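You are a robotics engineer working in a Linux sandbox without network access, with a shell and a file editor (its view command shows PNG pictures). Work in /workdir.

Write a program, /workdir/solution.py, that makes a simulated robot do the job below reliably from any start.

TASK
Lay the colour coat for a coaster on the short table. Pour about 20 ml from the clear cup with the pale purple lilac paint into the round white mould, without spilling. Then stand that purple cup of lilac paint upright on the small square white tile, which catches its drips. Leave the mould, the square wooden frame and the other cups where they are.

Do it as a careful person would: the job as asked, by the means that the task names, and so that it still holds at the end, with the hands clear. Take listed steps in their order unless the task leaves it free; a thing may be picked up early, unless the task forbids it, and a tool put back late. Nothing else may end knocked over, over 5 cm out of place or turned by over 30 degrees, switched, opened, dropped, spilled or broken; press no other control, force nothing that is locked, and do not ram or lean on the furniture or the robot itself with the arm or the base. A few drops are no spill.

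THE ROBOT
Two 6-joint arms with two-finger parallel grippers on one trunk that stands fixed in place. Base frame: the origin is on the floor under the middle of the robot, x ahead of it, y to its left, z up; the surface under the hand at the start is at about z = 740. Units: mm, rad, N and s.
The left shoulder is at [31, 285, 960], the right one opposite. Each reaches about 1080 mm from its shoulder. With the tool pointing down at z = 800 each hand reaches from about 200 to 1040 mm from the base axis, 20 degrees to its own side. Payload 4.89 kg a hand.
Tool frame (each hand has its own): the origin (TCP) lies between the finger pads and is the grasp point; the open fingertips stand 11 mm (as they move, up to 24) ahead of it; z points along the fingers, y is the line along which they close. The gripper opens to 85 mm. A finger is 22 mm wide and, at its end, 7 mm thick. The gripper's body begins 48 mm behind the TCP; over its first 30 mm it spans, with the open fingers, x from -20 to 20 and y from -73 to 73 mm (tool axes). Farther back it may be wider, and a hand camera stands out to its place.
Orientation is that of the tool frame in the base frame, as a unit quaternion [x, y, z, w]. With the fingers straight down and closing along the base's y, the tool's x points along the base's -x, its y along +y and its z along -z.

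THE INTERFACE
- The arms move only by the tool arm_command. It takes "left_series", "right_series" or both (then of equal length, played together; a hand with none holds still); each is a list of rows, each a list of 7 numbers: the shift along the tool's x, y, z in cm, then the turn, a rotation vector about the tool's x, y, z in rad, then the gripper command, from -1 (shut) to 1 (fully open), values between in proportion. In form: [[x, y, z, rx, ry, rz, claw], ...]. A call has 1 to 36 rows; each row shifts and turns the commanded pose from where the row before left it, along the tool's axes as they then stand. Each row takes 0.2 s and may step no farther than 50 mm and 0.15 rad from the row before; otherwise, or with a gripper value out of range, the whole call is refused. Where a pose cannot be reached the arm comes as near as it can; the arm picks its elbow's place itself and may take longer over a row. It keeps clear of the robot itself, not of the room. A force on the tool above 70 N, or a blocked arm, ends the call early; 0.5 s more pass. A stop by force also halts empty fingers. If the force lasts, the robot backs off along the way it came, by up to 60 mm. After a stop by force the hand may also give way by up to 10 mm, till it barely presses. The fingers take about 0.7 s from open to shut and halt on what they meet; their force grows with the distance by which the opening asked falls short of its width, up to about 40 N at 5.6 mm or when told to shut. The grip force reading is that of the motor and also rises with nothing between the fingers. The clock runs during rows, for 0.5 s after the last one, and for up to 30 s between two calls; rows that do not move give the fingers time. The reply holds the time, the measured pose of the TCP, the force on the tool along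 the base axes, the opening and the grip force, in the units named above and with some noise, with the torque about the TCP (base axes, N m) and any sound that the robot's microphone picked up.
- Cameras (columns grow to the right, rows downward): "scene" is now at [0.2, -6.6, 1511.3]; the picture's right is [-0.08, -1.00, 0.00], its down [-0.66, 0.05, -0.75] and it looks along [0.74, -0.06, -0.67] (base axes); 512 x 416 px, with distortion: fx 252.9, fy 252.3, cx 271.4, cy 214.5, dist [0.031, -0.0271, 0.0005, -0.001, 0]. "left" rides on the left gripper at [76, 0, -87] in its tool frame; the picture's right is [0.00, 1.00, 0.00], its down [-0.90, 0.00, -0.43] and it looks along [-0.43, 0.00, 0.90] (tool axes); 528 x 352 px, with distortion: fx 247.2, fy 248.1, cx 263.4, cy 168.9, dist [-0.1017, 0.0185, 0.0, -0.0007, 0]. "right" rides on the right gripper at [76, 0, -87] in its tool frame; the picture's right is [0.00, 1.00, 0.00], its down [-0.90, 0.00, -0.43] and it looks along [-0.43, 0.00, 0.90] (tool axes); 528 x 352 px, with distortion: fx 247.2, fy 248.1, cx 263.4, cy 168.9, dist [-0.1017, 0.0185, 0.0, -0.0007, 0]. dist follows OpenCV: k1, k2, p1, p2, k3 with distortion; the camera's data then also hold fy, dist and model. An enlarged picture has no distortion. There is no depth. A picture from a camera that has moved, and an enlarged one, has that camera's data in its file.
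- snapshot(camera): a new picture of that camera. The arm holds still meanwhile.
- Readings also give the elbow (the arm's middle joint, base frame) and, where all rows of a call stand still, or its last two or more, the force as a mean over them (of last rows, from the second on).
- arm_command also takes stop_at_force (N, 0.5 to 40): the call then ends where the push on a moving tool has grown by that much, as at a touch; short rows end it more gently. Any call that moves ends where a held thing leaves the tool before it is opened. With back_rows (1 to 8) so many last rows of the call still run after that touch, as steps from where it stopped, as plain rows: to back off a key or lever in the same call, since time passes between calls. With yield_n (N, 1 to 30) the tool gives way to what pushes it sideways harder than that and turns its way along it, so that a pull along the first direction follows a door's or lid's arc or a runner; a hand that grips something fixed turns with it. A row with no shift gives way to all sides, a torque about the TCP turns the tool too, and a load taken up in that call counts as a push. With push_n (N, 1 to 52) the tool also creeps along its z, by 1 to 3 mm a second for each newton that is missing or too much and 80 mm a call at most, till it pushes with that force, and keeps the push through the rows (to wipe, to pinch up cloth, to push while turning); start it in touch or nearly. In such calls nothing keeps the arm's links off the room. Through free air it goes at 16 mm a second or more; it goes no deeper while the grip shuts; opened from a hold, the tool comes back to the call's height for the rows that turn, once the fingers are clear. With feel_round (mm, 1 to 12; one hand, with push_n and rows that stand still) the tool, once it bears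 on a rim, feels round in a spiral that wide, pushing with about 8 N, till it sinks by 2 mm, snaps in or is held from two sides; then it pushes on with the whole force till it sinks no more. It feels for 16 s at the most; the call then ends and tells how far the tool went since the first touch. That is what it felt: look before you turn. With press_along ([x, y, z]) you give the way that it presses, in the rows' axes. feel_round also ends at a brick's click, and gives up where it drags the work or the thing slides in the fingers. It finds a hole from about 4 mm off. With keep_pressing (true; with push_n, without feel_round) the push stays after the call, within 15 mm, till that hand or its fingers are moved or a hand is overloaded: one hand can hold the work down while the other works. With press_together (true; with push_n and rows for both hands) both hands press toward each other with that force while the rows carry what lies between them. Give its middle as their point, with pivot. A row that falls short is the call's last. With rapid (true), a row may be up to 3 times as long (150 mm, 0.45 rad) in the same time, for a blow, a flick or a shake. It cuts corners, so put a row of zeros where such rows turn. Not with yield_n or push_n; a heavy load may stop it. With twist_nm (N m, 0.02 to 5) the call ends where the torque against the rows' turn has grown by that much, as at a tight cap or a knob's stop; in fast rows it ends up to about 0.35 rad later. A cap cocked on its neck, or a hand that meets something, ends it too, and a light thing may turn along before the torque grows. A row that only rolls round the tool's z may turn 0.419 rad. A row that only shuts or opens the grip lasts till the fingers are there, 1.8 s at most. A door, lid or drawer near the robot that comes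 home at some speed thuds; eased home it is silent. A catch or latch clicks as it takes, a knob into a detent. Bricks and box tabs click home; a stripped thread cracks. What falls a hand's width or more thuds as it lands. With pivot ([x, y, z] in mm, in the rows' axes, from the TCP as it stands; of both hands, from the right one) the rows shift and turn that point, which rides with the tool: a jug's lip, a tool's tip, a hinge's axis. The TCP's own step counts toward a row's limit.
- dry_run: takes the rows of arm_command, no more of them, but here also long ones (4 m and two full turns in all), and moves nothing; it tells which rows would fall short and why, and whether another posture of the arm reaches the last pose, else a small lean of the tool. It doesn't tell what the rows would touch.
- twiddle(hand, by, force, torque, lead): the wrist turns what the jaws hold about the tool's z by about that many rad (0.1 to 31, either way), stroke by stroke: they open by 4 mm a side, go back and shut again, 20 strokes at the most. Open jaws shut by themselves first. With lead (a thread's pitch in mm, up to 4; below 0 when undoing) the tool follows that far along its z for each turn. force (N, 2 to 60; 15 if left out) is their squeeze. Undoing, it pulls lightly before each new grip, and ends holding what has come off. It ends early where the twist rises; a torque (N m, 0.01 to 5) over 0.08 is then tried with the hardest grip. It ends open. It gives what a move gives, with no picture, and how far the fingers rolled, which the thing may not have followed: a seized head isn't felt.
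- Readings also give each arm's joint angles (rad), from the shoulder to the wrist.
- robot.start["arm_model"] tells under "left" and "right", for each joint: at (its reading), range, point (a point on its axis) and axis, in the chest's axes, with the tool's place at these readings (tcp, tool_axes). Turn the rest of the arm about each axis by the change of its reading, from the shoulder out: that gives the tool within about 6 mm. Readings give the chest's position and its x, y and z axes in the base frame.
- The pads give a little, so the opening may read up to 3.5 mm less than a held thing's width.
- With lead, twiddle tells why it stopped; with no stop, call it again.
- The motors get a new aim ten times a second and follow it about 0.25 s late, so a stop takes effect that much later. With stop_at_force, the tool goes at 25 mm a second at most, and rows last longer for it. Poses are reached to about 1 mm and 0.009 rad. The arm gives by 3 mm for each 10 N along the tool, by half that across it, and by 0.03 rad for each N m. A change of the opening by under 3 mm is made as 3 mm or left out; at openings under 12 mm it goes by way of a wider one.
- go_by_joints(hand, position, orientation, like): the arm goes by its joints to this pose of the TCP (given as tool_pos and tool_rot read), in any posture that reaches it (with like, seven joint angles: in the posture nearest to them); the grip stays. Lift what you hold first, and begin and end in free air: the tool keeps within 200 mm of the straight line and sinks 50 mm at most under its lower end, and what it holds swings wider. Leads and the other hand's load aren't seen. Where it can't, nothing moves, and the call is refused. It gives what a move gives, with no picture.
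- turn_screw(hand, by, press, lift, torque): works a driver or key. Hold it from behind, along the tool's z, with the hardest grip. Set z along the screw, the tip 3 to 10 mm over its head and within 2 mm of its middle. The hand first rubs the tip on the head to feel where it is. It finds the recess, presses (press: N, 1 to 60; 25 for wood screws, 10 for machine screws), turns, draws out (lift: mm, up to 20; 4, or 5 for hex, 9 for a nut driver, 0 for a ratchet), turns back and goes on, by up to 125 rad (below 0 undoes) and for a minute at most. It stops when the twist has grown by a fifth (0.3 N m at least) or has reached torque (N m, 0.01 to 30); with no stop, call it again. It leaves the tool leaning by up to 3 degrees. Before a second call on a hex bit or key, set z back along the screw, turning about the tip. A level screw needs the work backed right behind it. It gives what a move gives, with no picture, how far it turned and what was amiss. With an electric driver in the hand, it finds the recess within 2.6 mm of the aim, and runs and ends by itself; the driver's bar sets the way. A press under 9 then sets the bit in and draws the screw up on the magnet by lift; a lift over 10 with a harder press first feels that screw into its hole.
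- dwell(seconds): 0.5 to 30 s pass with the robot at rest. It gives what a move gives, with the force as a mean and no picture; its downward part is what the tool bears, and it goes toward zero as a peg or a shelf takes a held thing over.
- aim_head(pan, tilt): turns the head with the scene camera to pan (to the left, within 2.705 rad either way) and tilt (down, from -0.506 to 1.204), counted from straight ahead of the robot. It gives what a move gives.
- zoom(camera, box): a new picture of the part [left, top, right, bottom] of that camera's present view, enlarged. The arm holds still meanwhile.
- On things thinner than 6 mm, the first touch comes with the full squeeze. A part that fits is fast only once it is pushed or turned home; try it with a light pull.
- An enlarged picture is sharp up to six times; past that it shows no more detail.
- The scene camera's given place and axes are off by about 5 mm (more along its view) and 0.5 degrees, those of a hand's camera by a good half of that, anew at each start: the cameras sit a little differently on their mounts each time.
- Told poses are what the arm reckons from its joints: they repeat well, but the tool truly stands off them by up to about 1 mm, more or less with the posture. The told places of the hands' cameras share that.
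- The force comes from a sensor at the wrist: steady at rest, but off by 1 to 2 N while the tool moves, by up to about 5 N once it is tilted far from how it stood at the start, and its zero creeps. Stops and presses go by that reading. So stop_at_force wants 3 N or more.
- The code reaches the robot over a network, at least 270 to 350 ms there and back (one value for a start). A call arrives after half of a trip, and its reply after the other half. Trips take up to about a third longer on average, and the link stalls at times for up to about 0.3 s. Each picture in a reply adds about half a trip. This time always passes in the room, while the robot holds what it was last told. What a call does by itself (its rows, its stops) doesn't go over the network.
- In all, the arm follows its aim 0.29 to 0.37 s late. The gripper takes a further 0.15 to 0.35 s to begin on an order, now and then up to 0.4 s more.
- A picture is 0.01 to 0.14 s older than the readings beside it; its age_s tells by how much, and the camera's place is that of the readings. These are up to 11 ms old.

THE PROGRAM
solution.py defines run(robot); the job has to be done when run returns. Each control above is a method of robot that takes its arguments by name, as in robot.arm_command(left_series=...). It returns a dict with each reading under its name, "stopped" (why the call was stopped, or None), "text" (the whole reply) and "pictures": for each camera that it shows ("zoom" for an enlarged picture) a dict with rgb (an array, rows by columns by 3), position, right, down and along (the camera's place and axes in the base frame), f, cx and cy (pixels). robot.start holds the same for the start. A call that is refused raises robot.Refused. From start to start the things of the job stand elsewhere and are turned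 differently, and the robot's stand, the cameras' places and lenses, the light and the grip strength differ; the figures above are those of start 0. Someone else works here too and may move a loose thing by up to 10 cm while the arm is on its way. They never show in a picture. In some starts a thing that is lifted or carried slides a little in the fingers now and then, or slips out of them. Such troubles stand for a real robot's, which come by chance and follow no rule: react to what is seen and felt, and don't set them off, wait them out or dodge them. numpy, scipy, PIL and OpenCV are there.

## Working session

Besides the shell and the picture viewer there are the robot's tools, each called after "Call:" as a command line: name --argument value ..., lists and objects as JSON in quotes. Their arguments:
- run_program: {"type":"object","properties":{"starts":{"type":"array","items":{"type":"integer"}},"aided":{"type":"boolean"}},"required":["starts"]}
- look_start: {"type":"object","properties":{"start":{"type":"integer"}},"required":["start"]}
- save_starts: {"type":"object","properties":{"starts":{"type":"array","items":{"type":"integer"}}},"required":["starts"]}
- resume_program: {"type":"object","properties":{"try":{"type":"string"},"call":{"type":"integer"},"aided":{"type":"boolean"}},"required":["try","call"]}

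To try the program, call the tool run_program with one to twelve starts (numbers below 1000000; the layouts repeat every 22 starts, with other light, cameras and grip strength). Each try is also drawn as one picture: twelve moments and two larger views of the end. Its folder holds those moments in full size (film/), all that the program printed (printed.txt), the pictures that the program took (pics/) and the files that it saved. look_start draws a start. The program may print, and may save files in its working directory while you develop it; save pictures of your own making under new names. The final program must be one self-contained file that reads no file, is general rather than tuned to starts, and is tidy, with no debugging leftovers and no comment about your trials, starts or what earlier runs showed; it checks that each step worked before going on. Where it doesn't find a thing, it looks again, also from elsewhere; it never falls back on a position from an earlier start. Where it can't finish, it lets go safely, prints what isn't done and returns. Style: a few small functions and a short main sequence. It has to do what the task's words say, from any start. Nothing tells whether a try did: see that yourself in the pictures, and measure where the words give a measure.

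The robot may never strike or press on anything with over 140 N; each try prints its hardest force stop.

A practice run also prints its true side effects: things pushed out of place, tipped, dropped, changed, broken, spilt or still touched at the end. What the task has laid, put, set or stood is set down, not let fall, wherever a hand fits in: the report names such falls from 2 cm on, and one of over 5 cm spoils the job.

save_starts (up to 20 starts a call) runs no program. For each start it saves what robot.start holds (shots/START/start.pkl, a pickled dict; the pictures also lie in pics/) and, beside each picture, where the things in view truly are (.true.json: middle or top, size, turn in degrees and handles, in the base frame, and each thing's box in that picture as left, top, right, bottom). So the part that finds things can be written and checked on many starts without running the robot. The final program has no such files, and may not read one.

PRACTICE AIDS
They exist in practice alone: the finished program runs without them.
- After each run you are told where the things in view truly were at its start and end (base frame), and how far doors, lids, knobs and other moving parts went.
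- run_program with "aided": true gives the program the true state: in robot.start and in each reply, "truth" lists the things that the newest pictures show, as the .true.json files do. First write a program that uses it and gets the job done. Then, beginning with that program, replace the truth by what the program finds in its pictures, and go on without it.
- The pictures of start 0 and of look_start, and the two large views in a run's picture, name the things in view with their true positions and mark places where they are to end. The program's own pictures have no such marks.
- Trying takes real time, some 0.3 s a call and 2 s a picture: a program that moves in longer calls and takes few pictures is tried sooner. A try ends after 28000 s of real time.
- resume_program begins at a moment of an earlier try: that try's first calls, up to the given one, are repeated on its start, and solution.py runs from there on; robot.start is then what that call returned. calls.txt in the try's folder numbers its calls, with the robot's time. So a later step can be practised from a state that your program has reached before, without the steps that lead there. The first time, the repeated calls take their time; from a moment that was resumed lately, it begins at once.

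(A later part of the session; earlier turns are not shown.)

```bash
cd /workdir && cat main.py
```

```text
"""Pour about 20 ml of lilac paint into the mould, then stand the cup on the tile.

Things are found by laying their outlines over the pictures. The paint is poured in a few
goes; after each, the level in the cup and the puddle in the mould tell how much has run.
"""
import cv2
import numpy as np
from scipy import ndimage
from scipy.optimize import differential_evolution
from scipy.spatial.transform import Rotation

# Lengths are in mm, volumes in ml, forces in N and angles in rad.
UP = np.array([0.0, 0.0, 1.0])
DEG = np.pi / 180
TABLE_Z = 740.0
HEIGHTS = {"cup": TABLE_Z, "tile": TABLE_Z + 7, "mould": TABLE_Z + 24}    # of the foot, the top and the rim
TABLE_MIDDLE, TABLE_SPAN = np.array([860.0, -60.0, TABLE_Z]), (300, 400)
TILE_HALF, MOULD_R = 50.0, 54.0
PUDDLE_DEPTH, PUDDLE_BELOW_RIM = 4.9, 17.0
FLOOR_R, FLOOR_H, TAPER = 21.6, 1.0, 0.106      # the cup's inside
RIM_R, RIM_H, RIM_THICK = 34.4, 85.5, 2.2       # the cup's rim
GRIP_H, OPEN = 64.0, 85.0
GRIP_FORCE, LEAST_FORCE = 6.5, 3.0              # a hard grip drives the tapered cup upward, or cracks it
CARRY_Z, OVER_CUPS_Z = TABLE_Z + 42, TABLE_Z + 105
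WANTED, ENOUGH, RUN_ON = 20.0, 18.0, 0.7        # RUN_ON still flows while the cup is turned back
WRIST_BACK, WRIST_REACH = 242.0, 892.0          # the wrist's distance from the TCP, and at most from the shoulder
HAND_OUTLINE = np.array([[33, 0, 0], [5, 45, 0], [5, -45, 0], [-45, 65, 0], [-45, -65, 0], [-125, 15, 0], [-125, -15, 0]])


class Unfinished(Exception):
    """A step could not be done."""


class StartOver(Exception):
    """The cup is out of the hand and has to be picked up again."""


# ---------------------------------------------------------------- geometry

def unit(v):
    return v / (np.linalg.norm(v, axis=-1, keepdims=True) + 1e-9)


def way(angle):
    """The level direction at this angle from straight ahead."""
    return np.stack([np.cos(angle), np.sin(angle), 0.0 * angle], axis=-1)


def apart(a, b):
    return np.linalg.norm((a - b)[..., :2], axis=-1)


def facing(heading, dip=45 * DEG):
    """The tool's axes for a heading. With the fingers at 45 degrees, the hand's camera sees the cup from the side."""
    y, z = way(heading + np.pi / 2), np.cos(dip) * way(heading) - np.sin(dip) * UP
    return np.column_stack([np.cross(y, z), y, z])


def rotation(vector):
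    return Rotation.from_rotvec(vector).as_matrix()


def eased(count):
    """Fractions of a way that is begun and ended softly."""
    return (1 - np.cos(np.linspace(0, np.pi, count + 1)[1:])) / 2


def grid(middle, span, pitch):
    x, y = np.meshgrid(*(np.arange(-s, s + 0.1, pitch) for s in span))
    return middle + np.stack([x, y, 0 * x], axis=-1)


def volume(level):
    top = FLOOR_R + TAPER * (level - FLOOR_H)
    return np.pi / (3 * TAPER) * (top ** 3 - FLOOR_R ** 3) / 1000


def tilt_leaving(paint):
    """The tilt from which this much of the thick paint stays in the cup."""
    return (74.2 - (paint - 28.3) / 2.6) * DEG


# ---------------------------------------------------------------- pictures

def project(pic, points):
    rays = points - pic["position"]
    depth = np.maximum(rays @ pic["along"], 1.0)
    x, y = rays @ pic["right"] / depth, rays @ pic["down"] / depth
    k1, k2 = pic.get("dist", (0, 0))[:2]
    r2 = np.minimum(x * x + y * y, 2.5)
    bend = 1 + k1 * r2 + k2 * r2 * r2
    return np.stack([pic["cx"] + pic["f"] * x * bend, pic["cy"] + pic.get("fy", pic["f"]) * y * bend], axis=-1)


def sample(layer, pixels):
    return cv2.remap(layer, pixels.astype(np.float32), None, cv2.INTER_LINEAR, borderValue=np.nan)


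def develop(pic):
    """Add layers of lightness and colour that do not depend on exposure or colour cast."""
    logs = np.log(cv2.GaussianBlur(pic["rgb"].astype(np.float32), (0, 0), 0.8) + 25)
    light = logs.mean(axis=-1)
    colour = logs - light[..., None]
    grey = (np.abs(colour[..., 1]) < 0.04) & (np.ptp(colour, axis=-1) < 0.25) & (light > np.percentile(light, 30))
    if grey.any():
        colour = colour - np.median(colour[grey], axis=0)
    r, g, b = np.moveaxis(colour, -1, 0)
    lilac = (r + b) / 2 - g - 3 * (r - b - 0.08).clip(0) - 2 * (np.abs(r - g - 0.11) - 0.11).clip(0)
    vivid = np.maximum(np.ptp(colour, axis=-1), 2 * (r - g))
    return dict(pic, light=light, blue=b - g + 0.3 * light, lilac=lilac.clip(-0.02), vivid=vivid)


def edge(pic, layer, curves, gap, scale):
    """The rise (-1 to 1) of a layer across each point of the curves, within a gap in mm."""
    pixels = project(pic, curves)
    reach = np.maximum(gap * pic["f"] / np.linalg.norm(curves - pic["position"], axis=-1, keepdims=True), 1.1)
    across = unit(np.gradient(pixels, axis=-2))[..., ::-1] * [1, -1] * reach
    rise = sample(pic[layer], pixels + across) - sample(pic[layer], pixels - across)
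    return np.tanh(np.nan_to_num(rise) / scale)


def shade(pic, layer, points):
    """A layer's values at each row of points, in rising order; nought outside the picture."""
    return np.sort(np.nan_to_num(sample(pic[layer], project(pic, points))), axis=-1)


def climb(score, middle, reach):
    """The best parameters within reach of the middle, and their score."""
    best = differential_evolution(lambda x: -score(x.T), np.c_[middle - reach, middle + reach], strategy="rand1bin",
                                  popsize=20, maxiter=4 * len(middle) ** 2, mutation=(0.4, 0.8), recombination=0.95,
                                  tol=0, seed=0, polish=False, vectorized=True, updating="deferred")
    return best.x, -best.fun


# ---------------------------------------------------------------- outlines

def cup_outline(eye, foot, axis, level):
    """The edges of the paint and of the rim as seen from the eye, for many cups at once."""
    height = ((eye - foot) * axis).sum(axis=-1, keepdims=True)
    flat = eye - foot - height * axis
    front = unit(flat)
    side = np.cross(axis, front)
    r0 = FLOOR_R - TAPER * FLOOR_H
    limb = np.arccos(np.minimum((r0 + TAPER * height) / np.linalg.norm(flat, axis=-1, keepdims=True), 0.9))

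    def ring(angle, z, radius=None):
        radius = r0 + TAPER * z if radius is None else radius
        parts = ((radius * np.cos(angle), front), (radius * np.sin(angle), side), (z, axis))
        return foot[:, None] + sum(np.asarray(size)[..., None] * along[:, None] for size, along in parts)

    def surface(angle):
        slope = (front[:, 2:] * np.cos(angle) + side[:, 2:] * np.sin(angle)) / axis[:, 2:]
        return (level[:, None] - slope * r0) / (1 + TAPER * slope)

    turn, rise = np.linspace(-1, 1, 28), np.linspace(0.1, 0.9, 12)
    near, far = 0.95 * limb * turn, np.pi + (np.pi - limb) * turn
    paint = (ring(near, FLOOR_H), ring(limb, surface(limb) * rise), ring(far, surface(far)),
             ring(-limb, surface(-limb) * rise[::-1]))
    rim = (ring(-near, RIM_H, RIM_R), ring(near, RIM_H - RIM_THICK, RIM_R), ring(far[:, ::-1], RIM_H - RIM_THICK, RIM_R))
    return paint, ring(near, surface(near)), rim


def paint_score(pic, outline, gap):
    paint, meniscus, _ = outline
    rises = [edge(pic, "lilac", curve, gap, 0.1) for curve in paint] + [edge(pic, "blue", meniscus, gap, 0.1)]
    return np.hstack(rises).mean(axis=-1)


def rim_score(pic, outline, gap):
    return np.hstack([edge(pic, "light", curve, gap, 0.3) for curve in outline[2]]).clip(0).mean(axis=-1)


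def cup_score(pic, places, levels, gap):
    outline = cup_outline(pic["position"], places, UP + 0 * places, levels)
    middle = outline[1].mean(axis=1, keepdims=True)
    inside = shade(pic, "lilac", middle + 0.6 * (np.hstack(outline[0])[:, ::5] - middle))
    return paint_score(pic, outline, gap) * np.clip(inside[:, 4] / 0.12, 0, 1)


def mould_score(pic, places, walls, gap):
    circle = way(np.linspace(0, 2 * np.pi, 64))
    outer = edge(pic, "light", places[:, None] + (MOULD_R + 1) * circle, gap, 0.15)
    inner = edge(pic, "light", places[:, None] + (MOULD_R - walls)[:, None, None] * circle[::-1], gap, 0.15)
    return (0.7 * outer + 0.3 * inner).mean(axis=-1)


def tile_score(pic, places, turns, gap):
    out = turns[:, None] + np.arange(4) * np.pi / 2
    along = np.linspace(-0.9, 0.9, 14)[:, None] * way(out + np.pi / 2)[:, :, None]
    sides = TILE_HALF * (way(out)[:, :, None] + along)
    rises = np.hstack([edge(pic, "light", places[:, None] + sides[:, k], gap, 0.12) for k in range(4)])
    border = sides[:, :, 1::3].reshape(len(places), -1, 3)
    inside, outside = (shade(pic, "light", places[:, None] + size * border) for size in (0.7, 1.3))
    return rises.mean(axis=-1) * np.clip((inside[:, 8] - outside[:, 13]) / 0.06, 0, 1)


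# For each thing: its score, the first guesses and the play of its shape parameter, and the least score.
THINGS = {"cup": (cup_score, (17.0, 27.0), 6.0, 0.48),
          "mould": (mould_score, (3.0,), 1.5, 0.38),
          "tile": (tile_score, np.arange(0, 90, 15) * DEG, 10 * DEG, 0.45)}


def find(pic, name, near, span):
    """Where the picture shows a thing, within the span round a point; None if it does not."""
    score, shapes, play, least = THINGS[name]
    places = grid(near, span, 5.0)
    rough = np.array([[score(pic, row, np.full(len(row), shape), 5.0) for row in places] for shape in shapes])
    best = rough.max(axis=0)
    peaks = np.argwhere(best == ndimage.maximum_filter(best, 7))
    fits = []
    for i, j in sorted(peaks, key=lambda peak: -best[tuple(peak)])[:4]:
        guess = np.r_[places[i, j], shapes[rough[:, i, j].argmax()]]
        guess, _ = climb(lambda x: score(pic, x[:, :3], x[:, 3], 2.5), guess, np.array([10, 10, 8, play]))
        fits.append(climb(lambda x: score(pic, x[:, :3], x[:, 3], 1.0), guess, np.array([3, 3, 3, play / 3])))
    fit, quality = max(fits, key=lambda pair: pair[1])
    dbg("find", name, fit, quality, fits)  #DBG
    return fit[:3] if quality >= least else None


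def at_height(pic, point, z):
    """The point moved along its line of sight to a known height."""
    ray = point - pic["position"]
    return pic["position"] + ray * (z - pic["position"][2]) / ray[2]


def locate(pic, name, near, span):
    seen = find(pic, name, near, span)
    return None if seen is None else at_height(pic, seen, near[2])


def other_cups(pic):
    """Points on the table where strongly coloured paint stands."""
    places = grid(TABLE_MIDDLE + 22 * UP, TABLE_SPAN, 4.0)
    vivid = sample(pic["vivid"], project(pic, places)) > 0.75
    return places[ndimage.binary_opening(vivid, iterations=2)]


def see_puddle(pic, mould):
    """The paint in the mould, from the area that it covers, and how far off the middle it lies."""
    floor = grid(mould - PUDDLE_BELOW_RIM * UP, (MOULD_R, MOULD_R), 0.5)
    lilac = np.nan_to_num(sample(pic["lilac"], project(pic, floor)))
    off_middle = apart(floor, mould)
    least = max(0.06, 0.6 * np.percentile(lilac[off_middle < 25], 90))
    patches, _ = ndimage.label(ndimage.binary_opening((lilac > least) & (off_middle < MOULD_R - 6), iterations=3))
    central = patches[(patches > 0) & (off_middle < 25)]
    if not central.size:
        return 0.0, np.zeros(3)
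    wet = np.zeros(patches.shape, np.uint8)
    cv2.fillConvexPoly(wet, cv2.convexHull(np.argwhere(patches.T == np.bincount(central).argmax())), 1)     # with its glints
    dbg("puddle", pic, floor, wet > 0)  #DBG
    return wet.sum() * 0.25 * PUDDLE_DEPTH / 1000, (floor[wet > 0].mean(axis=0) - mould) * [1, 1, 0]


def enlarge(robot, camera, pic, point, radius):
    """A close view of a ball of this radius round a point of the picture."""
    size = np.array(pic["rgb"].shape[1::-1])
    half = size * min(radius * pic["f"] / np.linalg.norm(point - pic["position"]) / size[1], 0.5)
    middle = np.clip(project(pic, point), half, size - half)
    return robot.zoom(camera=camera, box=np.r_[middle - half, middle + half].tolist())["pictures"]["zoom"]


# ---------------------------------------------------------------- the arm

class Arm:
    """One arm with its gripper, its camera and the cup that it may hold."""

    def __init__(self, robot, side):
        self.robot, self.side, self.state = robot, side, robot.start
        self.sign = 1 if side == "left" else -1
        self.shoulder = np.array(robot.start["arm_model"][side]["point"][0])
        self.width = OPEN
        self.foot = self.axis = None        # the held cup, in tool axes
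        self.lens_shift = np.zeros(3)       # how far the camera is from its told place, in tool axes

    def read(self, name):
        return self.state[f"{self.side}_{name}"]

    def pose(self):
        return np.array(self.read("tool_pos")), Rotation.from_quat(self.read("tool_rot")).as_matrix()

    def bearing(self, place):
        return np.arctan2(place[1] - self.shoulder[1], place[0] - self.shoulder[0])

    def overreach(self, place, turn):
        return apart(place - WRIST_BACK * turn[:, 2], self.shoulder) - WRIST_REACH

    def play(self, poses, **options):
        """Go through the poses, one row each."""
        for first in range(0, len(poses), 36):
            (place, turn), rows = self.pose(), []
            for next_place, next_turn in poses[first:first + 36]:
                spin = Rotation.from_matrix(turn.T @ next_turn).as_rotvec()
                rows.append([*(turn.T @ (next_place - place) / 10).tolist(), *spin.tolist(), 2 * self.width / OPEN - 1])
                place, turn = next_place, next_turn
            self.state = self.robot.arm_command(**{f"{self.side}_series": rows}, **options)
            if self.state["stopped"]:
                return

    def move(self, place, turn):
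        """Go straight to a pose, starting and stopping softly, and check that the hand got there."""
        stride, twist = (45, 0.13) if self.foot is None else (18, 0.08)
        for _ in range(3):
            start, start_turn = self.pose()
            spin = Rotation.from_matrix(start_turn.T @ turn).as_rotvec()
            rows = 2 + int(np.pi / 2 * max(np.linalg.norm(place - start) / stride, np.linalg.norm(spin) / twist))
            self.play([(start + (place - start) * s, start_turn @ rotation(spin * s)) for s in eased(rows)])
            self.keep_hold()
            if np.linalg.norm(self.pose()[0] - place) < 6:
                return
        raise Unfinished(f"the {self.side} hand could not get to {place.round()}")

    def draw_aside(self):
        """Rise over the cups and leave the head's view."""
        place, turn = self.pose()
        if place[2] < OVER_CUPS_Z + GRIP_H:
            self.move(np.r_[place[:2], OVER_CUPS_Z + GRIP_H], turn)
        if self.foot is None:
            self.move(np.array([550.0, 460.0 * self.sign, 1050.0]), facing(0.0, 90 * DEG))
        else:
            self.move(*self.holding(np.array([680.0, 340.0 * self.sign, OVER_CUPS_Z]), 0.0))

    def grip(self, width):
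        self.width = width
        self.play([self.pose()] * 4)

    def squeeze(self, force):
        """Close by small steps until the fingers press so hard; False if there is nothing between them."""
        while self.read("finger_force") < force:
            if self.width < 2 * FLOOR_R + 6:
                return False
            self.grip(min(self.width - 3, 63.0))
        return True

    def keep_hold(self):
        if self.foot is not None and not self.squeeze(LEAST_FORCE):
            self.release()
            raise StartOver

    def release(self):
        """Open and back away along the fingers."""
        self.foot = self.axis = None
        self.grip(OPEN)
        place, turn = self.pose()
        self.move(place - 130 * turn[:, 2], turn)

    def holding(self, foot, heading, tip=np.eye(3)):
        """The pose that brings the held cup's foot as near to a place as it can get, upright or else tipped so."""
        turn = tip @ rotation(np.cross(facing(heading) @ self.axis, UP)) @ facing(heading)
        place = foot - turn @ self.foot
        return place - max(self.overreach(place, turn), 0) * way(self.bearing(place)), turn

    def cup_foot(self):
        place, turn = self.pose()
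        return place + turn @ self.foot

    def look(self, point, radius):
        """Two pictures from the hand: the whole view and a close one round a point."""
        whole = self.robot.snapshot(camera=self.side)["pictures"][self.side]
        close = enlarge(self.robot, self.side, whole, point, radius)
        return [develop(dict(pic, position=pic["position"] + self.pose()[1] @ self.lens_shift)) for pic in (whole, close)]


def see_cup_in_hand(arm):
    """Note how the cup sits between the fingers; give the paint in it, or None if it cannot be made out."""
    def cups(x):
        axis = unit(np.c_[x[:, 3:5], np.ones(len(x))]) @ frame.T
        return place + x[:, :3] @ frame.T - GRIP_H * axis, axis

    def score(x, gap):
        outline = cup_outline(whole["position"], *cups(x), x[:, 5])
        return 0.6 * paint_score(close, outline, gap) + 0.4 * rim_score(whole, outline, gap)

    for _ in range(3):
        place, turn = arm.pose()
        frame = turn @ facing(0.0).T
        whole, close = arm.look(place - (GRIP_H - 16) * frame[:, 2], 33)
        fit, _ = climb(lambda x: score(x, 1.0), np.array([2, 0, 4, 0, 0, 21]), np.array([13, 5, 12, 0.22, 0.07, 16]))
        fit, quality = climb(lambda x: score(x, 0.37), fit, np.array([3, 1.5, 3, 0.05, 0.03, 2]))
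        dbg("held", arm, fit, quality, whole, close, cup_outline(whole["position"], *cups(fit[None]), fit[5:]))  #DBG
        if quality > 0.33:
            (foot,), (axis,) = cups(fit[None])
            if arm.foot is None:
                shift = at_height(whole, foot, TABLE_Z) - foot      # a cup just gripped still stands on the table
                arm.lens_shift, foot = arm.lens_shift + turn.T @ shift, foot + shift
            arm.foot, arm.axis = turn.T @ (foot - place), turn.T @ axis
            return volume(fit[5])
        arm.state = arm.robot.dwell(seconds=3)
        arm.keep_hold()
    return None


# ---------------------------------------------------------------- the table

class Table:
    """What is known of the things on the table and of the pouring."""

    def __init__(self, robot, arms):
        self.robot, self.arms = robot, arms
        self.places = {}
        self.cups = None
        self.full = None
        self.poured = 0.0

    def room(self, points):
        """How far the points keep from the other cups' paint."""
        return apart(np.reshape(points, (-1, 1, 3)), self.cups).min(initial=np.inf)

    def spot(self, pic, name, near, span):
        """Note a thing's place if the picture shows it, clear of the other cups."""
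        place = locate(pic, name, np.r_[near[:2], HEIGHTS[name]], span)
        if place is None or self.room(place) < 30:
            return False
        self.places[name] = place
        return True

    def views(self):
        """Pictures of the whole table: from several turns of the head, then from the free hands."""
        for pan, tilt, shift in ((-0.06, 0.73, 0), (0.2, 0.7, 100), (-0.3, 0.8, -100)):
            self.robot.aim_head(pan=pan, tilt=tilt)
            wide = self.robot.snapshot(camera="scene")["pictures"]["scene"]
            yield develop(enlarge(self.robot, "scene", wide, TABLE_MIDDLE + [-40, shift, 0], 380))
        for arm in self.arms:
            if arm.foot is None:
                arm.move(np.array([620.0, 120.0 * arm.sign, 1080.0]), facing(0.0, 70 * DEG))
                pic = arm.look(TABLE_MIDDLE, 330)[1]
                arm.draw_aside()
                yield pic

    def survey(self, names):
        """Clear the view and look for these things until all are found."""
        for arm in self.arms:
            arm.draw_aside()
        for pic in self.views():
            if self.cups is None:
                self.cups = other_cups(pic)
            names = [name for name in names if not self.spot(pic, name, TABLE_MIDDLE, TABLE_SPAN)]
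            if not names:
                return
        raise Unfinished(f"found no {' and no '.join(names)}")


def best_heading(arm, table, place):
    """The heading that leaves the hand room and reach at a place, and its merit."""
    def merit(heading):
        room = table.room(place + HAND_OUTLINE @ rotation(heading * UP).T)
        return min(room, 35) - 5 * abs(heading) - 2 * max(arm.overreach(place, facing(heading)) + 20, 0)

    heading = max(arm.bearing(place) + np.array([0, -5, 5, -10, 10, -20, 20]) * DEG, key=merit)
    return heading, merit(heading)


def carry(arm, table, foot, heading):
    """Take the upright cup to a place: low over the table, or over the other cups where they are in the way."""
    start, turn = arm.cup_foot(), arm.pose()[1]
    start_heading = np.arctan2(-turn[0, 1], turn[1, 1])
    if apart(start, foot) > 15:
        swept = [start + s * (foot - start) + HAND_OUTLINE @ rotation((s * heading + (1 - s) * start_heading) * UP).T
                 for s in np.linspace(0, 1, 20)]
        height = max(start[2], CARRY_Z if table.room(swept) > 15 else OVER_CUPS_Z)
        for place, course in ((start, start_heading), (foot, heading)):
            if place[2] < height - 15:
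                arm.move(*arm.holding(np.r_[place[:2], height], course))
    arm.move(*arm.holding(foot, heading))


def home_in(arm, table, name, go_to):
    """Go to a thing and look, until it is where the hand expects it."""
    for _ in range(6):
        expected = table.places[name]
        go_to(expected)
        if not table.spot(arm.look(expected, 85)[1], name, expected, (50, 50)):
            table.survey([name])
        elif apart(table.places[name], expected) < 18:
            return
    raise Unfinished(f"could not close in on the {name}")


# ---------------------------------------------------------------- the steps

def choose_arm(table):
    """The arm with the most room and reach at the cup and at the tile."""
    return max(table.arms, key=lambda arm: sum(best_heading(arm, table, table.places[name])[1] for name in ("cup", "tile")))


def pick_up(arm, table):
    """Slide the open fingers round the cup, watching that it stays put, then grip it."""
    def stand_off(cup, back):
        turn = facing(best_heading(arm, table, cup)[0])
        arm.move(cup + GRIP_H * UP - back * turn[:, 2], turn)

    def closes_in(back):
        cup = table.places["cup"]
        stand_off(cup, back)
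        if table.spot(arm.look(cup + 15 * UP, 50)[1], "cup", cup, (15, 15)) and apart(table.places["cup"], cup) < 6:
            return True
        stand_off(cup, 140)
        return False

    for _ in range(4):
        home_in(arm, table, "cup", lambda cup: stand_off(cup, 140))
        if closes_in(70) and closes_in(0):
            paint = arm.squeeze(GRIP_FORCE) and see_cup_in_hand(arm)
            if paint:
                table.full = table.full or paint
                return
            arm.release()
    raise Unfinished("could not grip the cup")


def pouring_pose(arm, aim, tilt):
    """The pose with the cup tipped between its far side and a finger, its lip over a point at the mould's rim height."""
    heading = arm.bearing(aim) - arm.sign * 30 * DEG
    outward = way(heading - arm.sign * 60 * DEG)
    tip = rotation(np.cross(UP, outward) * tilt)
    lip = aim + max(14 + (RIM_H + 12) * np.cos(tilt) - 10 * np.sin(tilt), 34) * UP
    return arm.holding(lip - tip @ (32 * outward + RIM_H * UP), heading, tip)


def watch_mould(watcher, mould):
    """Set the free hand's camera on the mould; give a function that tells the paint in it."""
    watcher.move(mould + [0, 155 * watcher.sign, 265], facing(-watcher.sign * 90 * DEG, 90 * DEG))
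    whole, close = watcher.look(mould, 62)
    seen = find(close, "mould", mould, (15, 15))
    if seen is not None:
        return lambda: see_puddle(develop(enlarge(watcher.robot, watcher.side, whole, mould, 62)), seen)


def run_paint(arm, mould, puddle, goal, tilt, steepest):
    """Tip the cup a little further whenever the flow slackens, until the puddle has reached the goal."""
    arm.move(*pouring_pose(arm, mould, 0.0))
    arm.play([pouring_pose(arm, mould, tilt * s) for s in eased(26)])
    aim, before = mould, 0.0
    while not arm.state["stopped"] and tilt < steepest:
        now, offset = puddle()
        dbg("flow", arm, tilt, now, offset)  #DBG
        if now >= goal:
            break
        slack, step = (1.5, 0.8) if now < goal - 4 else (0.5, 0.5)
        if now - before < slack:
            tilt += step * DEG
        if 0.5 < now < 8:
            aim = mould + np.clip(aim - mould - 0.3 * offset, -14, 14)      # keep the puddle off the mould's wall
        before = now
        arm.play([pouring_pose(arm, aim, tilt)])
    arm.play([pouring_pose(arm, aim, tilt * (1 - s)) for s in eased(26)[3:]])
    arm.keep_hold()


def pour(arm, table):
    """Pour under the free hand's camera, then check the amount by the puddle and by the level in the cup."""
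    watcher = next(other for other in table.arms if other is not arm)
    for go in range(6):
        home_in(arm, table, "mould", lambda mould: carry(arm, table, mould + [-20, 25 * arm.sign, 48], 0.0))
        mould = table.places["mould"]
        puddle = watch_mould(watcher, mould)
        if puddle is None:
            continue
        left, (seen, _) = see_cup_in_hand(arm), puddle()
        dbg("measure", left or 0, table.full - (left or 0), seen)  #DBG
        table.poured = (seen + table.full - left) / 2 if left and seen else seen
        if table.poured >= ENOUGH:
            return watcher.draw_aside()
        run_paint(arm, mould, puddle, seen + WANTED - table.poured - RUN_ON,
                  tilt_leaving(table.full - table.poured) - 4 * DEG, tilt_leaving(table.full - WANTED) + (4 + 2 * go) * DEG)
    raise Unfinished("could not pour enough")


def set_down(arm, table, place):
    """Lower the cup until it stands on a place, then let go."""
    heading = best_heading(arm, table, place)[0]
    for _ in range(3):
        carry(arm, table, place + 12 * UP, heading)
        arm.play([arm.holding(place + z * UP, heading) for z in range(10, -6, -2)], stop_at_force=4)
        dbg("down", arm, place)  #DBG
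        if arm.cup_foot()[2] < place[2] + 3:
            return arm.release()
        arm.move(*arm.holding(place + 25 * UP, heading))
        see_cup_in_hand(arm)
    raise Unfinished("the cup does not come to stand")


def stand_on_tile(arm, table):
    """Stand the cup on the tile and see that it is there."""
    def hover(tile):
        heading = best_heading(arm, table, tile)[0]
        carry(arm, table, tile - 40 * way(heading) + 42 * UP, heading)
        see_cup_in_hand(arm)

    home_in(arm, table, "tile", hover)
    tile = table.places["tile"]
    place, turn = arm.holding(tile, best_heading(arm, table, tile)[0])
    if apart(place + turn @ arm.foot, tile) > 20:
        set_down(arm, table, table.places["cup"])       # for the other arm, which may reach
        raise StartOver
    set_down(arm, table, tile)
    pic = arm.look(tile, 85)[1]
    cup = locate(pic, "cup", tile, (40, 40))
    table.spot(pic, "tile", tile, (50, 50))
    if cup is None or apart(cup, table.places["tile"]) > TILE_HALF - FLOOR_R:
        raise StartOver


def do_job(table):
    for _ in range(4):
        table.survey(["cup", "mould", "tile"])
        arm = choose_arm(table)
        try:
            pick_up(arm, table)
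            if table.poured < ENOUGH:
                pour(arm, table)
            stand_on_tile(arm, table)
            return arm.draw_aside()
        except StartOver:
            print("The cup has to be picked up again.")
    raise Unfinished("the cup would not stay in the hand or on the tile")


def let_go(table):
    """Stand a held cup back where it was taken from and clear the hands."""
    for arm in sorted(table.arms, key=lambda arm: arm.foot is not None):
        try:
            if arm.foot is not None:
                set_down(arm, table, table.places["cup"])
            arm.draw_aside()
        except (Unfinished, StartOver, table.robot.Refused) as trouble:
            print(f"The {arm.side} hand is not clear: {trouble}")


def run(robot):
    table = Table(robot, [Arm(robot, "left"), Arm(robot, "right")])
    try:
        do_job(table)
        print(f"Poured about {table.poured:.1f} ml; the cup stands on the tile.")
    except (Unfinished, robot.Refused) as trouble:
        print(f"Not done: {trouble}. The mould holds about {table.poured:.0f} ml and the cup is not on the tile.")
        let_go(table)
```

```bash
cd /workdir && cat harness.py build.sh show.sh logs.py; ls; ls runs 2>/dev/null | tail -30
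```

```text
# ================= development harness =================
import pickle as _pk, builtins as _b, traceback as _tb
np.set_printoptions(precision=1, suppress=True, linewidth=200, floatmode='fixed')
_OUT = open('out.txt', 'w'); _LOG = []; _S = {'truth': [], 'time': 0, 'n': 0, 'last': {}, 'poured': []}
def _p(*a): _b.print(f"[{_S['n']} {_S['time']:.0f}s]", *a, file=_OUT, flush=True)
def _true(name):
    k = {'cup': 'paint cup', 'mould': 'coaster mold', 'tile': 'ceramic tile'}[name]
    t = [t for t in _S['truth'] if t['name'] == k]
    return t[0] if t else None
class _Spy:
    def __init__(s, r): s._r = r; s.start = r.start; s.Refused = r.Refused
    def __getattr__(s, n):
        def f(**k):
            r = getattr(s._r, n)(**k); _S['n'] += 1; _S['time'] = r.get('time', _S['time'])
            if r.get('pictures'):
                _S['truth'] = r.get('truth', [])
                for c, pic in r['pictures'].items(): _LOG.append(dict(n=_S['n'], cam=c, pic={a: b for a, b in pic.items()}, truth=_S['truth']))
            if n in ('arm_command', 'dwell'):
                _S.setdefault('grip', []).append((_S['n'], _S['time'], n, r['left_opening'], r['left_finger_force'], r['right_opening'], r['right_finger_force']))
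                if r['stopped']: _p('STOPPED', r['stopped'])
            return r
        return f
def _draw(pic, curves):
    im = pic['rgb'].copy()
    for c in curves:
        for u, v in project(pic, c.reshape(-1, 3)): cv2.circle(im, (int(u * 16), int(v * 16)), 10, (255, 255, 0), -1, cv2.LINE_AA, 4)
    return im[:, :, ::-1]
def dbg(kind, *a):
    if kind == 'find':
        t = _true(a[0]); _p('find', a[0], a[1], f'q {a[2]:.2f} 2nd {sorted([0] + [q for _, q in a[3]])[-2]:.2f}', 'true', t and t['centre'])
    elif kind == 'held':
        arm, x, q, whole, close, o = a; t = _true('cup')
        _p('held', x[:3], np.degrees(x[3:5]), f'h {x[5]:.2f} V {volume(x[5]):.1f} q {q:.2f}', arm.width, arm.read('opening'), arm.read('finger_force'), t and (t['centre'], t['tilt']))
        cs = [*o[0], o[1], *o[2]]; w, c = _draw(whole, cs), _draw(close, cs)
        cv2.imwrite(f"held{_S['n']:03d}.jpg", np.hstack([w[:350], c[:350]]))
    elif kind == 'puddle':
        pic, floor, wet = a; im = cv2.remap(pic['rgb'], project(pic, floor).astype(np.float32), None, cv2.INTER_LINEAR)
        im[wet & ~ndimage.binary_erosion(wet)] = (255, 255, 0); cv2.imwrite(f"puddle{_S['n']:03d}.jpg", im[::-1, :, ::-1])
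    elif kind == 'measure':
        _p(f'measure left {a[0]:.1f} level {a[1]:.1f} puddle {a[2]:.1f}'); _S['poured'].append(f'{a[1]:.1f}/{a[2]:.1f}')
    elif kind == 'flow':
        _p(f'flow {np.degrees(a[1]):.1f} {a[2]:.1f}({a[3][0]:.0f},{a[3][1]:.0f})', a[0].read('finger_force'), _true('cup') and _true('cup')['tilt'])
    elif kind == 'tilted':
        arm = a[0]; _p('tilted', f'{np.degrees(a[1]):.1f} is {np.degrees(np.arccos((arm.pose()[1] @ arm.axis)[2])):.1f}', a[2], np.array(arm.read('joint angles')))
    elif kind == 'down':
        _p('down', a[0].side, a[0].cup_foot(), a[1], a[0].state['stopped'] is not None, a[0].read('ft_force'))
    else: _p(kind, *a)
_run = run
def run(robot):
    try: _run(_Spy(robot))
    except Exception: _p(_tb.format_exc()); raise
    finally:
        _b.print(' '.join(_S['poured'])); _pk.dump(dict(log=_LOG, grip=_S.get('grip')), open('log.pkl', 'wb'))
# build.sh dev | final
if [ "$1" = final ]; then grep -v '#DBG' main.py > solution.py; else cat main.py harness.py > solution.py; fi
python3 -m py_compile solution.py && wc -l solution.py
# condensed log
awk '/ flow /{printf "%s:%s ", $4,$5; f=1; next} {if(f)print ""; f=0; print}' runs/$1/out.txt | cut -c1-${2:-700}
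import pickle,numpy as np,cv2,glob
def load(run): return pickle.load(open(f'runs/{run}/log.pkl','rb'))
def sheet(items,cols,sc,out='m.png'):
    ims=[]
    for lab,im in items:
        im=cv2.resize(np.ascontiguousarray(im[:,:,::-1] if im.ndim==3 else np.dstack([im]*3)),None,fx=sc,fy=sc,interpolation=cv2.INTER_AREA if sc<1 else cv2.INTER_CUBIC)
        cv2.putText(im,str(lab),(3,14),0,0.45,(0,0,0),3); cv2.putText(im,str(lab),(3,14),0,0.45,(0,255,255),1); ims.append(im)
    H=max(i.shape[0] for i in ims); W=max(i.shape[1] for i in ims)
    ims=[np.pad(i,((0,H-i.shape[0]),(0,W-i.shape[1]),(0,0))) for i in ims]
    while len(ims)%cols: ims.append(ims[0]*0)
    cv2.imwrite(out,np.vstack([np.hstack(ims[i:i+cols]) for i in range(0,len(ims),cols)]))
__pycache__
a.txt
aided.py
aided_collect.py
b.txt
build.sh
calib.py
creep.sh
dump.py
ev1.py
ev2.py
ev3.py
exphead.py
feas.py
harness.py
inhand.py
inhand2.py
kin.py
logs.py
m.png
m2.png
main.py
mont.py
old_part1.py
pics
puddle.py
r0.png
runs
sheet.py
shots
show.sh
solution.py
start0
v1.py
v2.py
v3.py
v4.py
v5.py
v6.py
vis.py
003_start0
004_start0
005_start1
005_start10
005_start11
005_start12
005_start2
005_start9
006_start1
006_start10
006_start12
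006_start2
007_start1
007_start10
007_start11
007_start12
007_start3
007_start5
008_start4
008_start9
009_start4
009_start9
010_start13
010_start20
010_start4
010_start6
010_start7
010_start8
```

```bash
cd /workdir && for r in 010_start6 010_start20 010_start13; do echo == $r; sh show.sh $r 900; done
```

```text
== 010_start6
[5 7s] find cup [ 700.7 -198.4  750.7   24.6] q 0.69 2nd 0.37 true [704.0, -197.0, 783.0]
[5 7s] find mould [775.7  63.6 762.6   4.5] q 0.82 2nd 0.27 true [770.0, 65.0, 752.0]
[5 7s] find tile [1001.4  102.2  744.2    1.2] q 0.91 2nd 0.62 true [990.0, 103.0, 743.0]
[8 19s] find cup [ 706.0 -195.9  741.4   23.9] q 0.78 2nd 0.00 true [704.0, -197.0, 783.0]
[11 22s] find cup [ 706.6 -195.9  741.3   24.0] q 0.83 2nd 0.00 true [704.0, -197.0, 783.0]
[14 26s] find cup [ 706.3 -195.7  741.9   23.5] q 0.80 2nd 0.00 true [704.0, -197.0, 783.0]
[18 31s] held [1.3 2.4 0.2] [ 0.7 -0.2] h 24.08 V 37.8 q 0.59 60.0 63.2 7.9 ([706.0, -195.0, 783.0], 0)
[22 42s] find mould [774.6  66.5 762.3   1.5] q 0.72 2nd 0.20 true [770.0, 65.0, 752.0]
[25 48s] find mould [767.4  60.8 772.6   2.8] q 0.77 2nd 0.00 true [770.0, 65.0, 752.0]
[27 48s] held [4.4 2.4 0.5] [2.7 0.4] h 23.41 V 36.6 q 0.57 60.0 62.4 5.9 ([752.0, 86.0, 856.0], 1)
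[28 48s] measure left 36.6 level 1.2 puddle 0.0
[30 63s] STOPPED stopped in row 22 (left hand): the held thing left the tool; the commanded pose is now the measured one
[34 73s] find mould [774.0  66.9 763.3   2.0] q 0.75 2nd 0.18 true [770.0, 65.0, 752.0]
[37 76s] find mould [767.3  60.6 772.6   3.0] q 0.80 2nd 0.00 true [770.0, 65.0, 752.0]
[39 76s] held [8.6 2.1 1.3] [3.2 1.3] h 23.93 V 37.5 q 0.57 60.0 60.8 7.0 ([751.0, 90.0, 855.0], 1)
[40 76s] measure left 37.5 level 0.3 puddle 0.0
66.5:0.0(0,0) 67.3:0.0(0,0) 68.1:0.0(0,0) 68.9:0.0(0,0) 69.7:0.0(0,0) 70.5:0.0(0,0) 71.3:0.1(2,11) 72.1:1.3(-0,8) 72.9:2.6(2,9) 73.7:4.5(2,8) 73.7:5.8(2,7) 74.5:7.3(2,5) 75.3:9.0(1,3) 75.3:10.6(1,2) 75.3:11.3(0,2) 76.1:12.3(0,2) 76.9:13.9(0,1) 76.9:15.2(1,0) 77.7:16.3(1,0) 77.7:17.1(0,-0) 77.7:18.0(0,-0) 77.7:18.7(0,-0) 77.7:19.4(0,-0) 
[91 138s] find mould [773.2  67.2 763.8   2.5] q 0.77 2nd 0.17 true [770.0, 65.0, 752.0]
[94 141s] find mould [767.3  60.8 772.2   2.7] q 0.82 2nd 0.00 true [770.0, 65.0, 752.0]
[96 141s] held [9.1 1.9 1.0] [2.9 1.4] h 12.96 V 18.6 q 0.56 60.0 60.8 7.3 ([748.0, 90.0, 854.0], 1)
[97 141s] measure left 18.6 level 19.2 puddle 18.8
[102 157s] held [8.9 2.0 1.1] [2.7 1.9] h 12.85 V 18.4 q 0.58 60.0 60.8 6.5 ([952.0, 99.0, 831.0], 1)
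[104 157s] find tile [994.1 104.2 746.0   1.2] q 0.66 2nd 0.33 true [990.0, 103.0, 743.0]
[107 167s] STOPPED stopped in row 8 (left hand): the force on the tool changed by as much as was asked; the commanded pose now lies on the row's line, as far along as the tool got
[107 167s] down left [992.8 103.7 747.2] [992.6 104.1 747.0] True [-0.3, 1.1, 1.8]
[111 172s] find cup [994.2 103.7 745.2  13.0] q 0.72 2nd 0.01 true [987.0, 102.0, 790.0]
[111 172s] find tile [994.5 104.7 744.7   1.2] q 0.92 2nd 0.29 true [990.0, 103.0, 743.0]
== 010_start20
[5 7s] find cup [ 719.8 -175.5  750.9   23.4] q 0.68 2nd 0.26 true [738.0, -173.0, 783.0]
[5 7s] find mould [764.7   9.8 759.5   5.0] q 0.82 2nd 0.29 true [770.0, 15.0, 752.0]
[5 7s] find tile [1040.1  -32.5  737.2    1.3] q 0.94 2nd 0.59 true [1038.0, -26.0, 743.0]
[8 16s] find cup [ 736.9 -170.7  740.4   24.0] q 0.80 2nd -0.00 true [738.0, -173.0, 783.0]
[11 20s] find cup [ 737.7 -170.7  739.4   24.1] q 0.84 2nd 0.00 true [738.0, -173.0, 783.0]
[14 23s] find cup [ 737.3 -171.0  739.4   24.0] q 0.82 2nd 0.00 true [738.0, -173.0, 783.0]
[19 31s] held [ 3.7  2.4 -2.0] [ 0.5 -0.4] h 24.04 V 37.7 q 0.59 57.0 60.4 12.2 ([738.0, -170.0, 783.0], 1)
[23 39s] find mould [767.9  17.0 763.5   2.3] q 0.67 2nd 0.13 true [770.0, 15.0, 752.0]
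[26 46s] find mould [770.6  20.0 769.0   3.7] q 0.85 2nd 0.00 true [770.0, 15.0, 752.0]
[28 46s] held [-0.1  2.6 -1.0] [4.7 0.0] h 22.61 V 35.2 q 0.51 57.0 60.0 11.5 ([738.0, -18.0, 855.0], 4)
[29 46s] measure left 35.2 level 2.6 puddle 0.0
66.6:0.0(0,0) 67.4:0.0(0,0) 68.2:0.0(0,0) 69.0:0.0(0,0) 69.8:0.0(0,0) 70.6:0.0(0,0) 71.4:0.0(0,0) 72.2:0.0(0,0) 73.0:0.0(0,0) 73.8:0.0(0,0) 74.6:0.0(0,0) 75.4:0.0(0,0) 76.2:0.0(0,0) 77.0:0.0(0,0) 77.8:0.0(0,0) 78.6:0.0(0,0) 79.4:0.0(0,0) 80.2:0.0(0,0) 81.0:0.0(0,0) 81.8:0.0(0,0) 
[75 108s] find mould [768.7  16.8 763.2   2.3] q 0.78 2nd 0.16 true [770.0, 15.0, 752.0]
[78 112s] find mould [770.4  20.5 769.0   3.7] q 0.77 2nd 0.00 true [770.0, 15.0, 752.0]
[80 112s] held [6.8 4.1 2.3] [-4.1 -5.5] h 21.92 V 33.9 q 0.41 57.0 60.8 13.3 ([755.0, -7.0, 858.0], 16)
[81 112s] measure left 33.9 level 3.8 puddle 0.8
67.5:0.7(-4,2) 68.3:0.7(-3,2) 69.1:0.7(-4,2) 69.9:0.7(-3,2) 70.7:0.7(-3,2) 71.5:0.7(-4,2) 72.3:0.7(-3,2) 73.1:0.7(-4,2) 73.9:0.7(6,-11) 74.7:3.0(3,-5) 74.7:4.3(4,-5) 75.5:5.6(3,-5) 76.3:7.2(3,-4) 76.3:9.0(2,-4) 76.3:10.2(2,-3) 77.1:11.1(2,-3) 77.9:11.9(2,-2) 78.7:12.7(2,-2) 79.5:15.0(2,-2) 79.5:16.8(2,-1) 79.5:18.0(2,-1) 
[128 175s] find mould [765.8  16.2 765.9   3.3] q 0.71 2nd 0.18 true [770.0, 15.0, 752.0]
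[131 178s] find mould [770.8  18.7 766.8   3.1] q 0.85 2nd 0.00 true [770.0, 15.0, 752.0]
[133 178s] held [6.5 2.1 3.7] [-6.4 -5.0] h 13.73 V 19.8 q 0.50 57.0 60.0 7.5 ([745.0, -11.0, 857.0], 7)
[134 178s] measure left 19.8 level 17.9 puddle 17.3
73.3:16.6(1,-1) 73.3:16.6(1,-1) 73.8:16.6(1,-1) 74.3:16.6(2,-1) 74.8:16.6(1,-1) 75.3:16.7(2,-1) 75.8:16.6(1,-1) 76.3:16.6(1,-1) 76.8:16.6(2,-1) 77.3:16.7(1,-1) 77.8:16.6(1,-1) 78.3:16.6(1,-1) 78.8:16.6(1,-1) 79.3:19.0(1,-1) 79.3:21.0(1,-1) 
[169 230s] find mould [766.4  16.1 765.3   2.9] q 0.72 2nd 0.17 true [770.0, 15.0, 752.0]
[172 234s] find mould [770.5  20.4 769.0   3.8] q 0.84 2nd 0.00 true [770.0, 15.0, 752.0]
[174 234s] held [7.2 2.3 4.5] [-4.5  0.1] h 12.84 V 18.4 q 0.54 57.0 59.2 6.6 ([744.0, -11.0, 857.0], 7)
[175 234s] measure left 18.4 level 19.3 puddle 20.6
[180 251s] held [7.6 2.4 4.5] [-4.2 -0.3] h 13.88 V 20.1 q 0.51 57.0 59.2 6.2 ([986.0, -46.0, 832.0], 6)
[182 251s] find tile [1036.4  -23.9  744.9    1.3] q 0.65 2nd 0.32 true [1038.0, -26.0, 743.0]
[185 262s] STOPPED stopped in row 8 (right hand): the force on the tool changed by as much as was asked; the commanded pose now lies on the row's line, as far along as the tool got
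[185 262s] down right [1033.7  -25.6  747.8] [1033.5  -24.9  747.0] True [1.7, -0.2, 1.4]
[189 266s] find cup [1028.4  -28.5  753.8   10.8] q 0.72 2nd 0.01 true [1035.0, -28.0, 790.0]
[189 266s] find tile [1036.1  -24.9  746.3    1.3] q 0.93 2nd 0.24 true [1038.0, -26.0, 743.0]
== 010_start13
[5 7s] find cup [ 704.7 -246.3  745.2   28.5] q 0.67 2nd 0.38 true [726.0, -257.0, 783.0]
[5 7s] find mould [758.0  69.6 758.6   5.0] q 0.81 2nd 0.29 true [770.0, 65.0, 752.0]
[5 7s] find tile [1021.6   60.0  736.8    0.5] q 0.91 2nd 0.58 true [1031.0, 56.0, 743.0]
[8 19s] find cup [ 726.3 -259.1  742.4   29.6] q 0.74 2nd 0.00 true [726.0, -257.0, 783.0]
[11 22s] find cup [ 725.6 -258.7  743.2   29.4] q 0.76 2nd 0.16 true [726.0, -257.0, 783.0]
[14 26s] find cup [ 727.9 -259.7  741.0   30.1] q 0.80 2nd 0.00 true [726.0, -257.0, 783.0]
[17 29s] find cup [ 726.0 -259.3  742.8   29.0] q 0.72 2nd 0.00 true [726.0, -257.0, 783.0]
[22 36s] held [ 0.1 -1.6  1.1] [ 0.9 -0.4] h 29.64 V 48.2 q 0.51 57.0 60.4 8.9 ([726.0, -258.0, 783.0], 0)
[26 48s] find mould [773.0  63.0 765.1   3.2] q 0.66 2nd 0.16 true [770.0, 65.0, 752.0]
[29 52s] find mould [774.5  62.4 763.3   2.0] q 0.73 2nd 0.20 true [770.0, 65.0, 752.0]
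[32 59s] find mould [772.2  64.3 769.0   3.5] q 0.76 2nd 0.00 true [770.0, 65.0, 752.0]
[34 59s] held [ 2.5 -1.7  2.7] [1.1 0.0] h 29.63 V 48.1 q 0.51 57.0 59.6 6.2 ([748.0, 89.0, 857.0], 0)
[35 59s] measure left 48.1 level 0.0 puddle 0.0
62.6:0.0(0,0) 63.4:0.0(0,0) 64.2:0.0(0,0) 65.0:0.0(0,0) 65.8:0.0(0,0) 66.6:0.0(0,0) 67.4:0.0(0,0) 68.2:0.2(7,6) 69.0:1.2(6,3) 69.8:3.3(4,5) 69.8:5.0(3,5) 69.8:6.1(3,4) 70.6:6.9(2,3) 71.4:8.1(2,3) 72.2:9.8(1,2) 72.2:11.5(1,2) 72.2:12.6(1,2) 73.0:14.4(2,2) 73.0:15.2(2,1) 73.8:16.0(2,1) 73.8:17.7(1,1) 73.8:18.2(1,1) 74.3:18.5(1,1) 74.8:19.4(1,1) 
[88 124s] find mould [773.5  62.9 764.5   2.6] q 0.75 2nd 0.20 true [770.0, 65.0, 752.0]
[91 128s] find mould [772.2  64.2 769.0   3.5] q 0.77 2nd 0.00 true [770.0, 65.0, 752.0]
[93 128s] held [ 3.8 -1.8  2.8] [-1.5  0.3] h 17.39 V 26.0 q 0.46 57.0 59.6 5.9 ([750.0, 89.0, 855.0], 3)
[94 128s] measure left 26.0 level 22.1 puddle 18.9
[99 144s] held [ 3.9 -1.8  2.9] [-1.5 -0.1] h 18.23 V 27.4 q 0.49 57.0 59.6 6.5 ([962.0, 62.0, 832.0], 1)
[101 144s] find tile [1036.4   54.0  745.0    0.5] q 0.66 2nd 0.22 true [1031.0, 56.0, 743.0]
[104 150s] held [ 3.6 -1.8  2.9] [-1.4 -0.2] h 17.85 V 26.8 q 0.51 57.0 59.6 6.2 ([989.0, 65.0, 831.0], 0)
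[106 150s] find tile [1035.1   52.8  745.2    0.5] q 0.72 2nd 0.27 true [1031.0, 56.0, 743.0]
[109 161s] STOPPED stopped in row 8 (left hand): the force on the tool changed by as much as was asked; the commanded pose now lies on the row's line, as far along as the tool got
[109 161s] down left [1032.2   53.7  747.2] [1032.6   53.3  747.0] True [-0.9, 0.5, 2.1]
[113 165s] find cup [1031.3   54.3  747.1   20.0] q 0.75 2nd 0.00 true [1027.0, 57.0, 790.0]
[113 165s] find tile [1035.4   53.0  745.5    0.5] q 0.93 2nd 0.20 true [1031.0, 56.0, 743.0]
```

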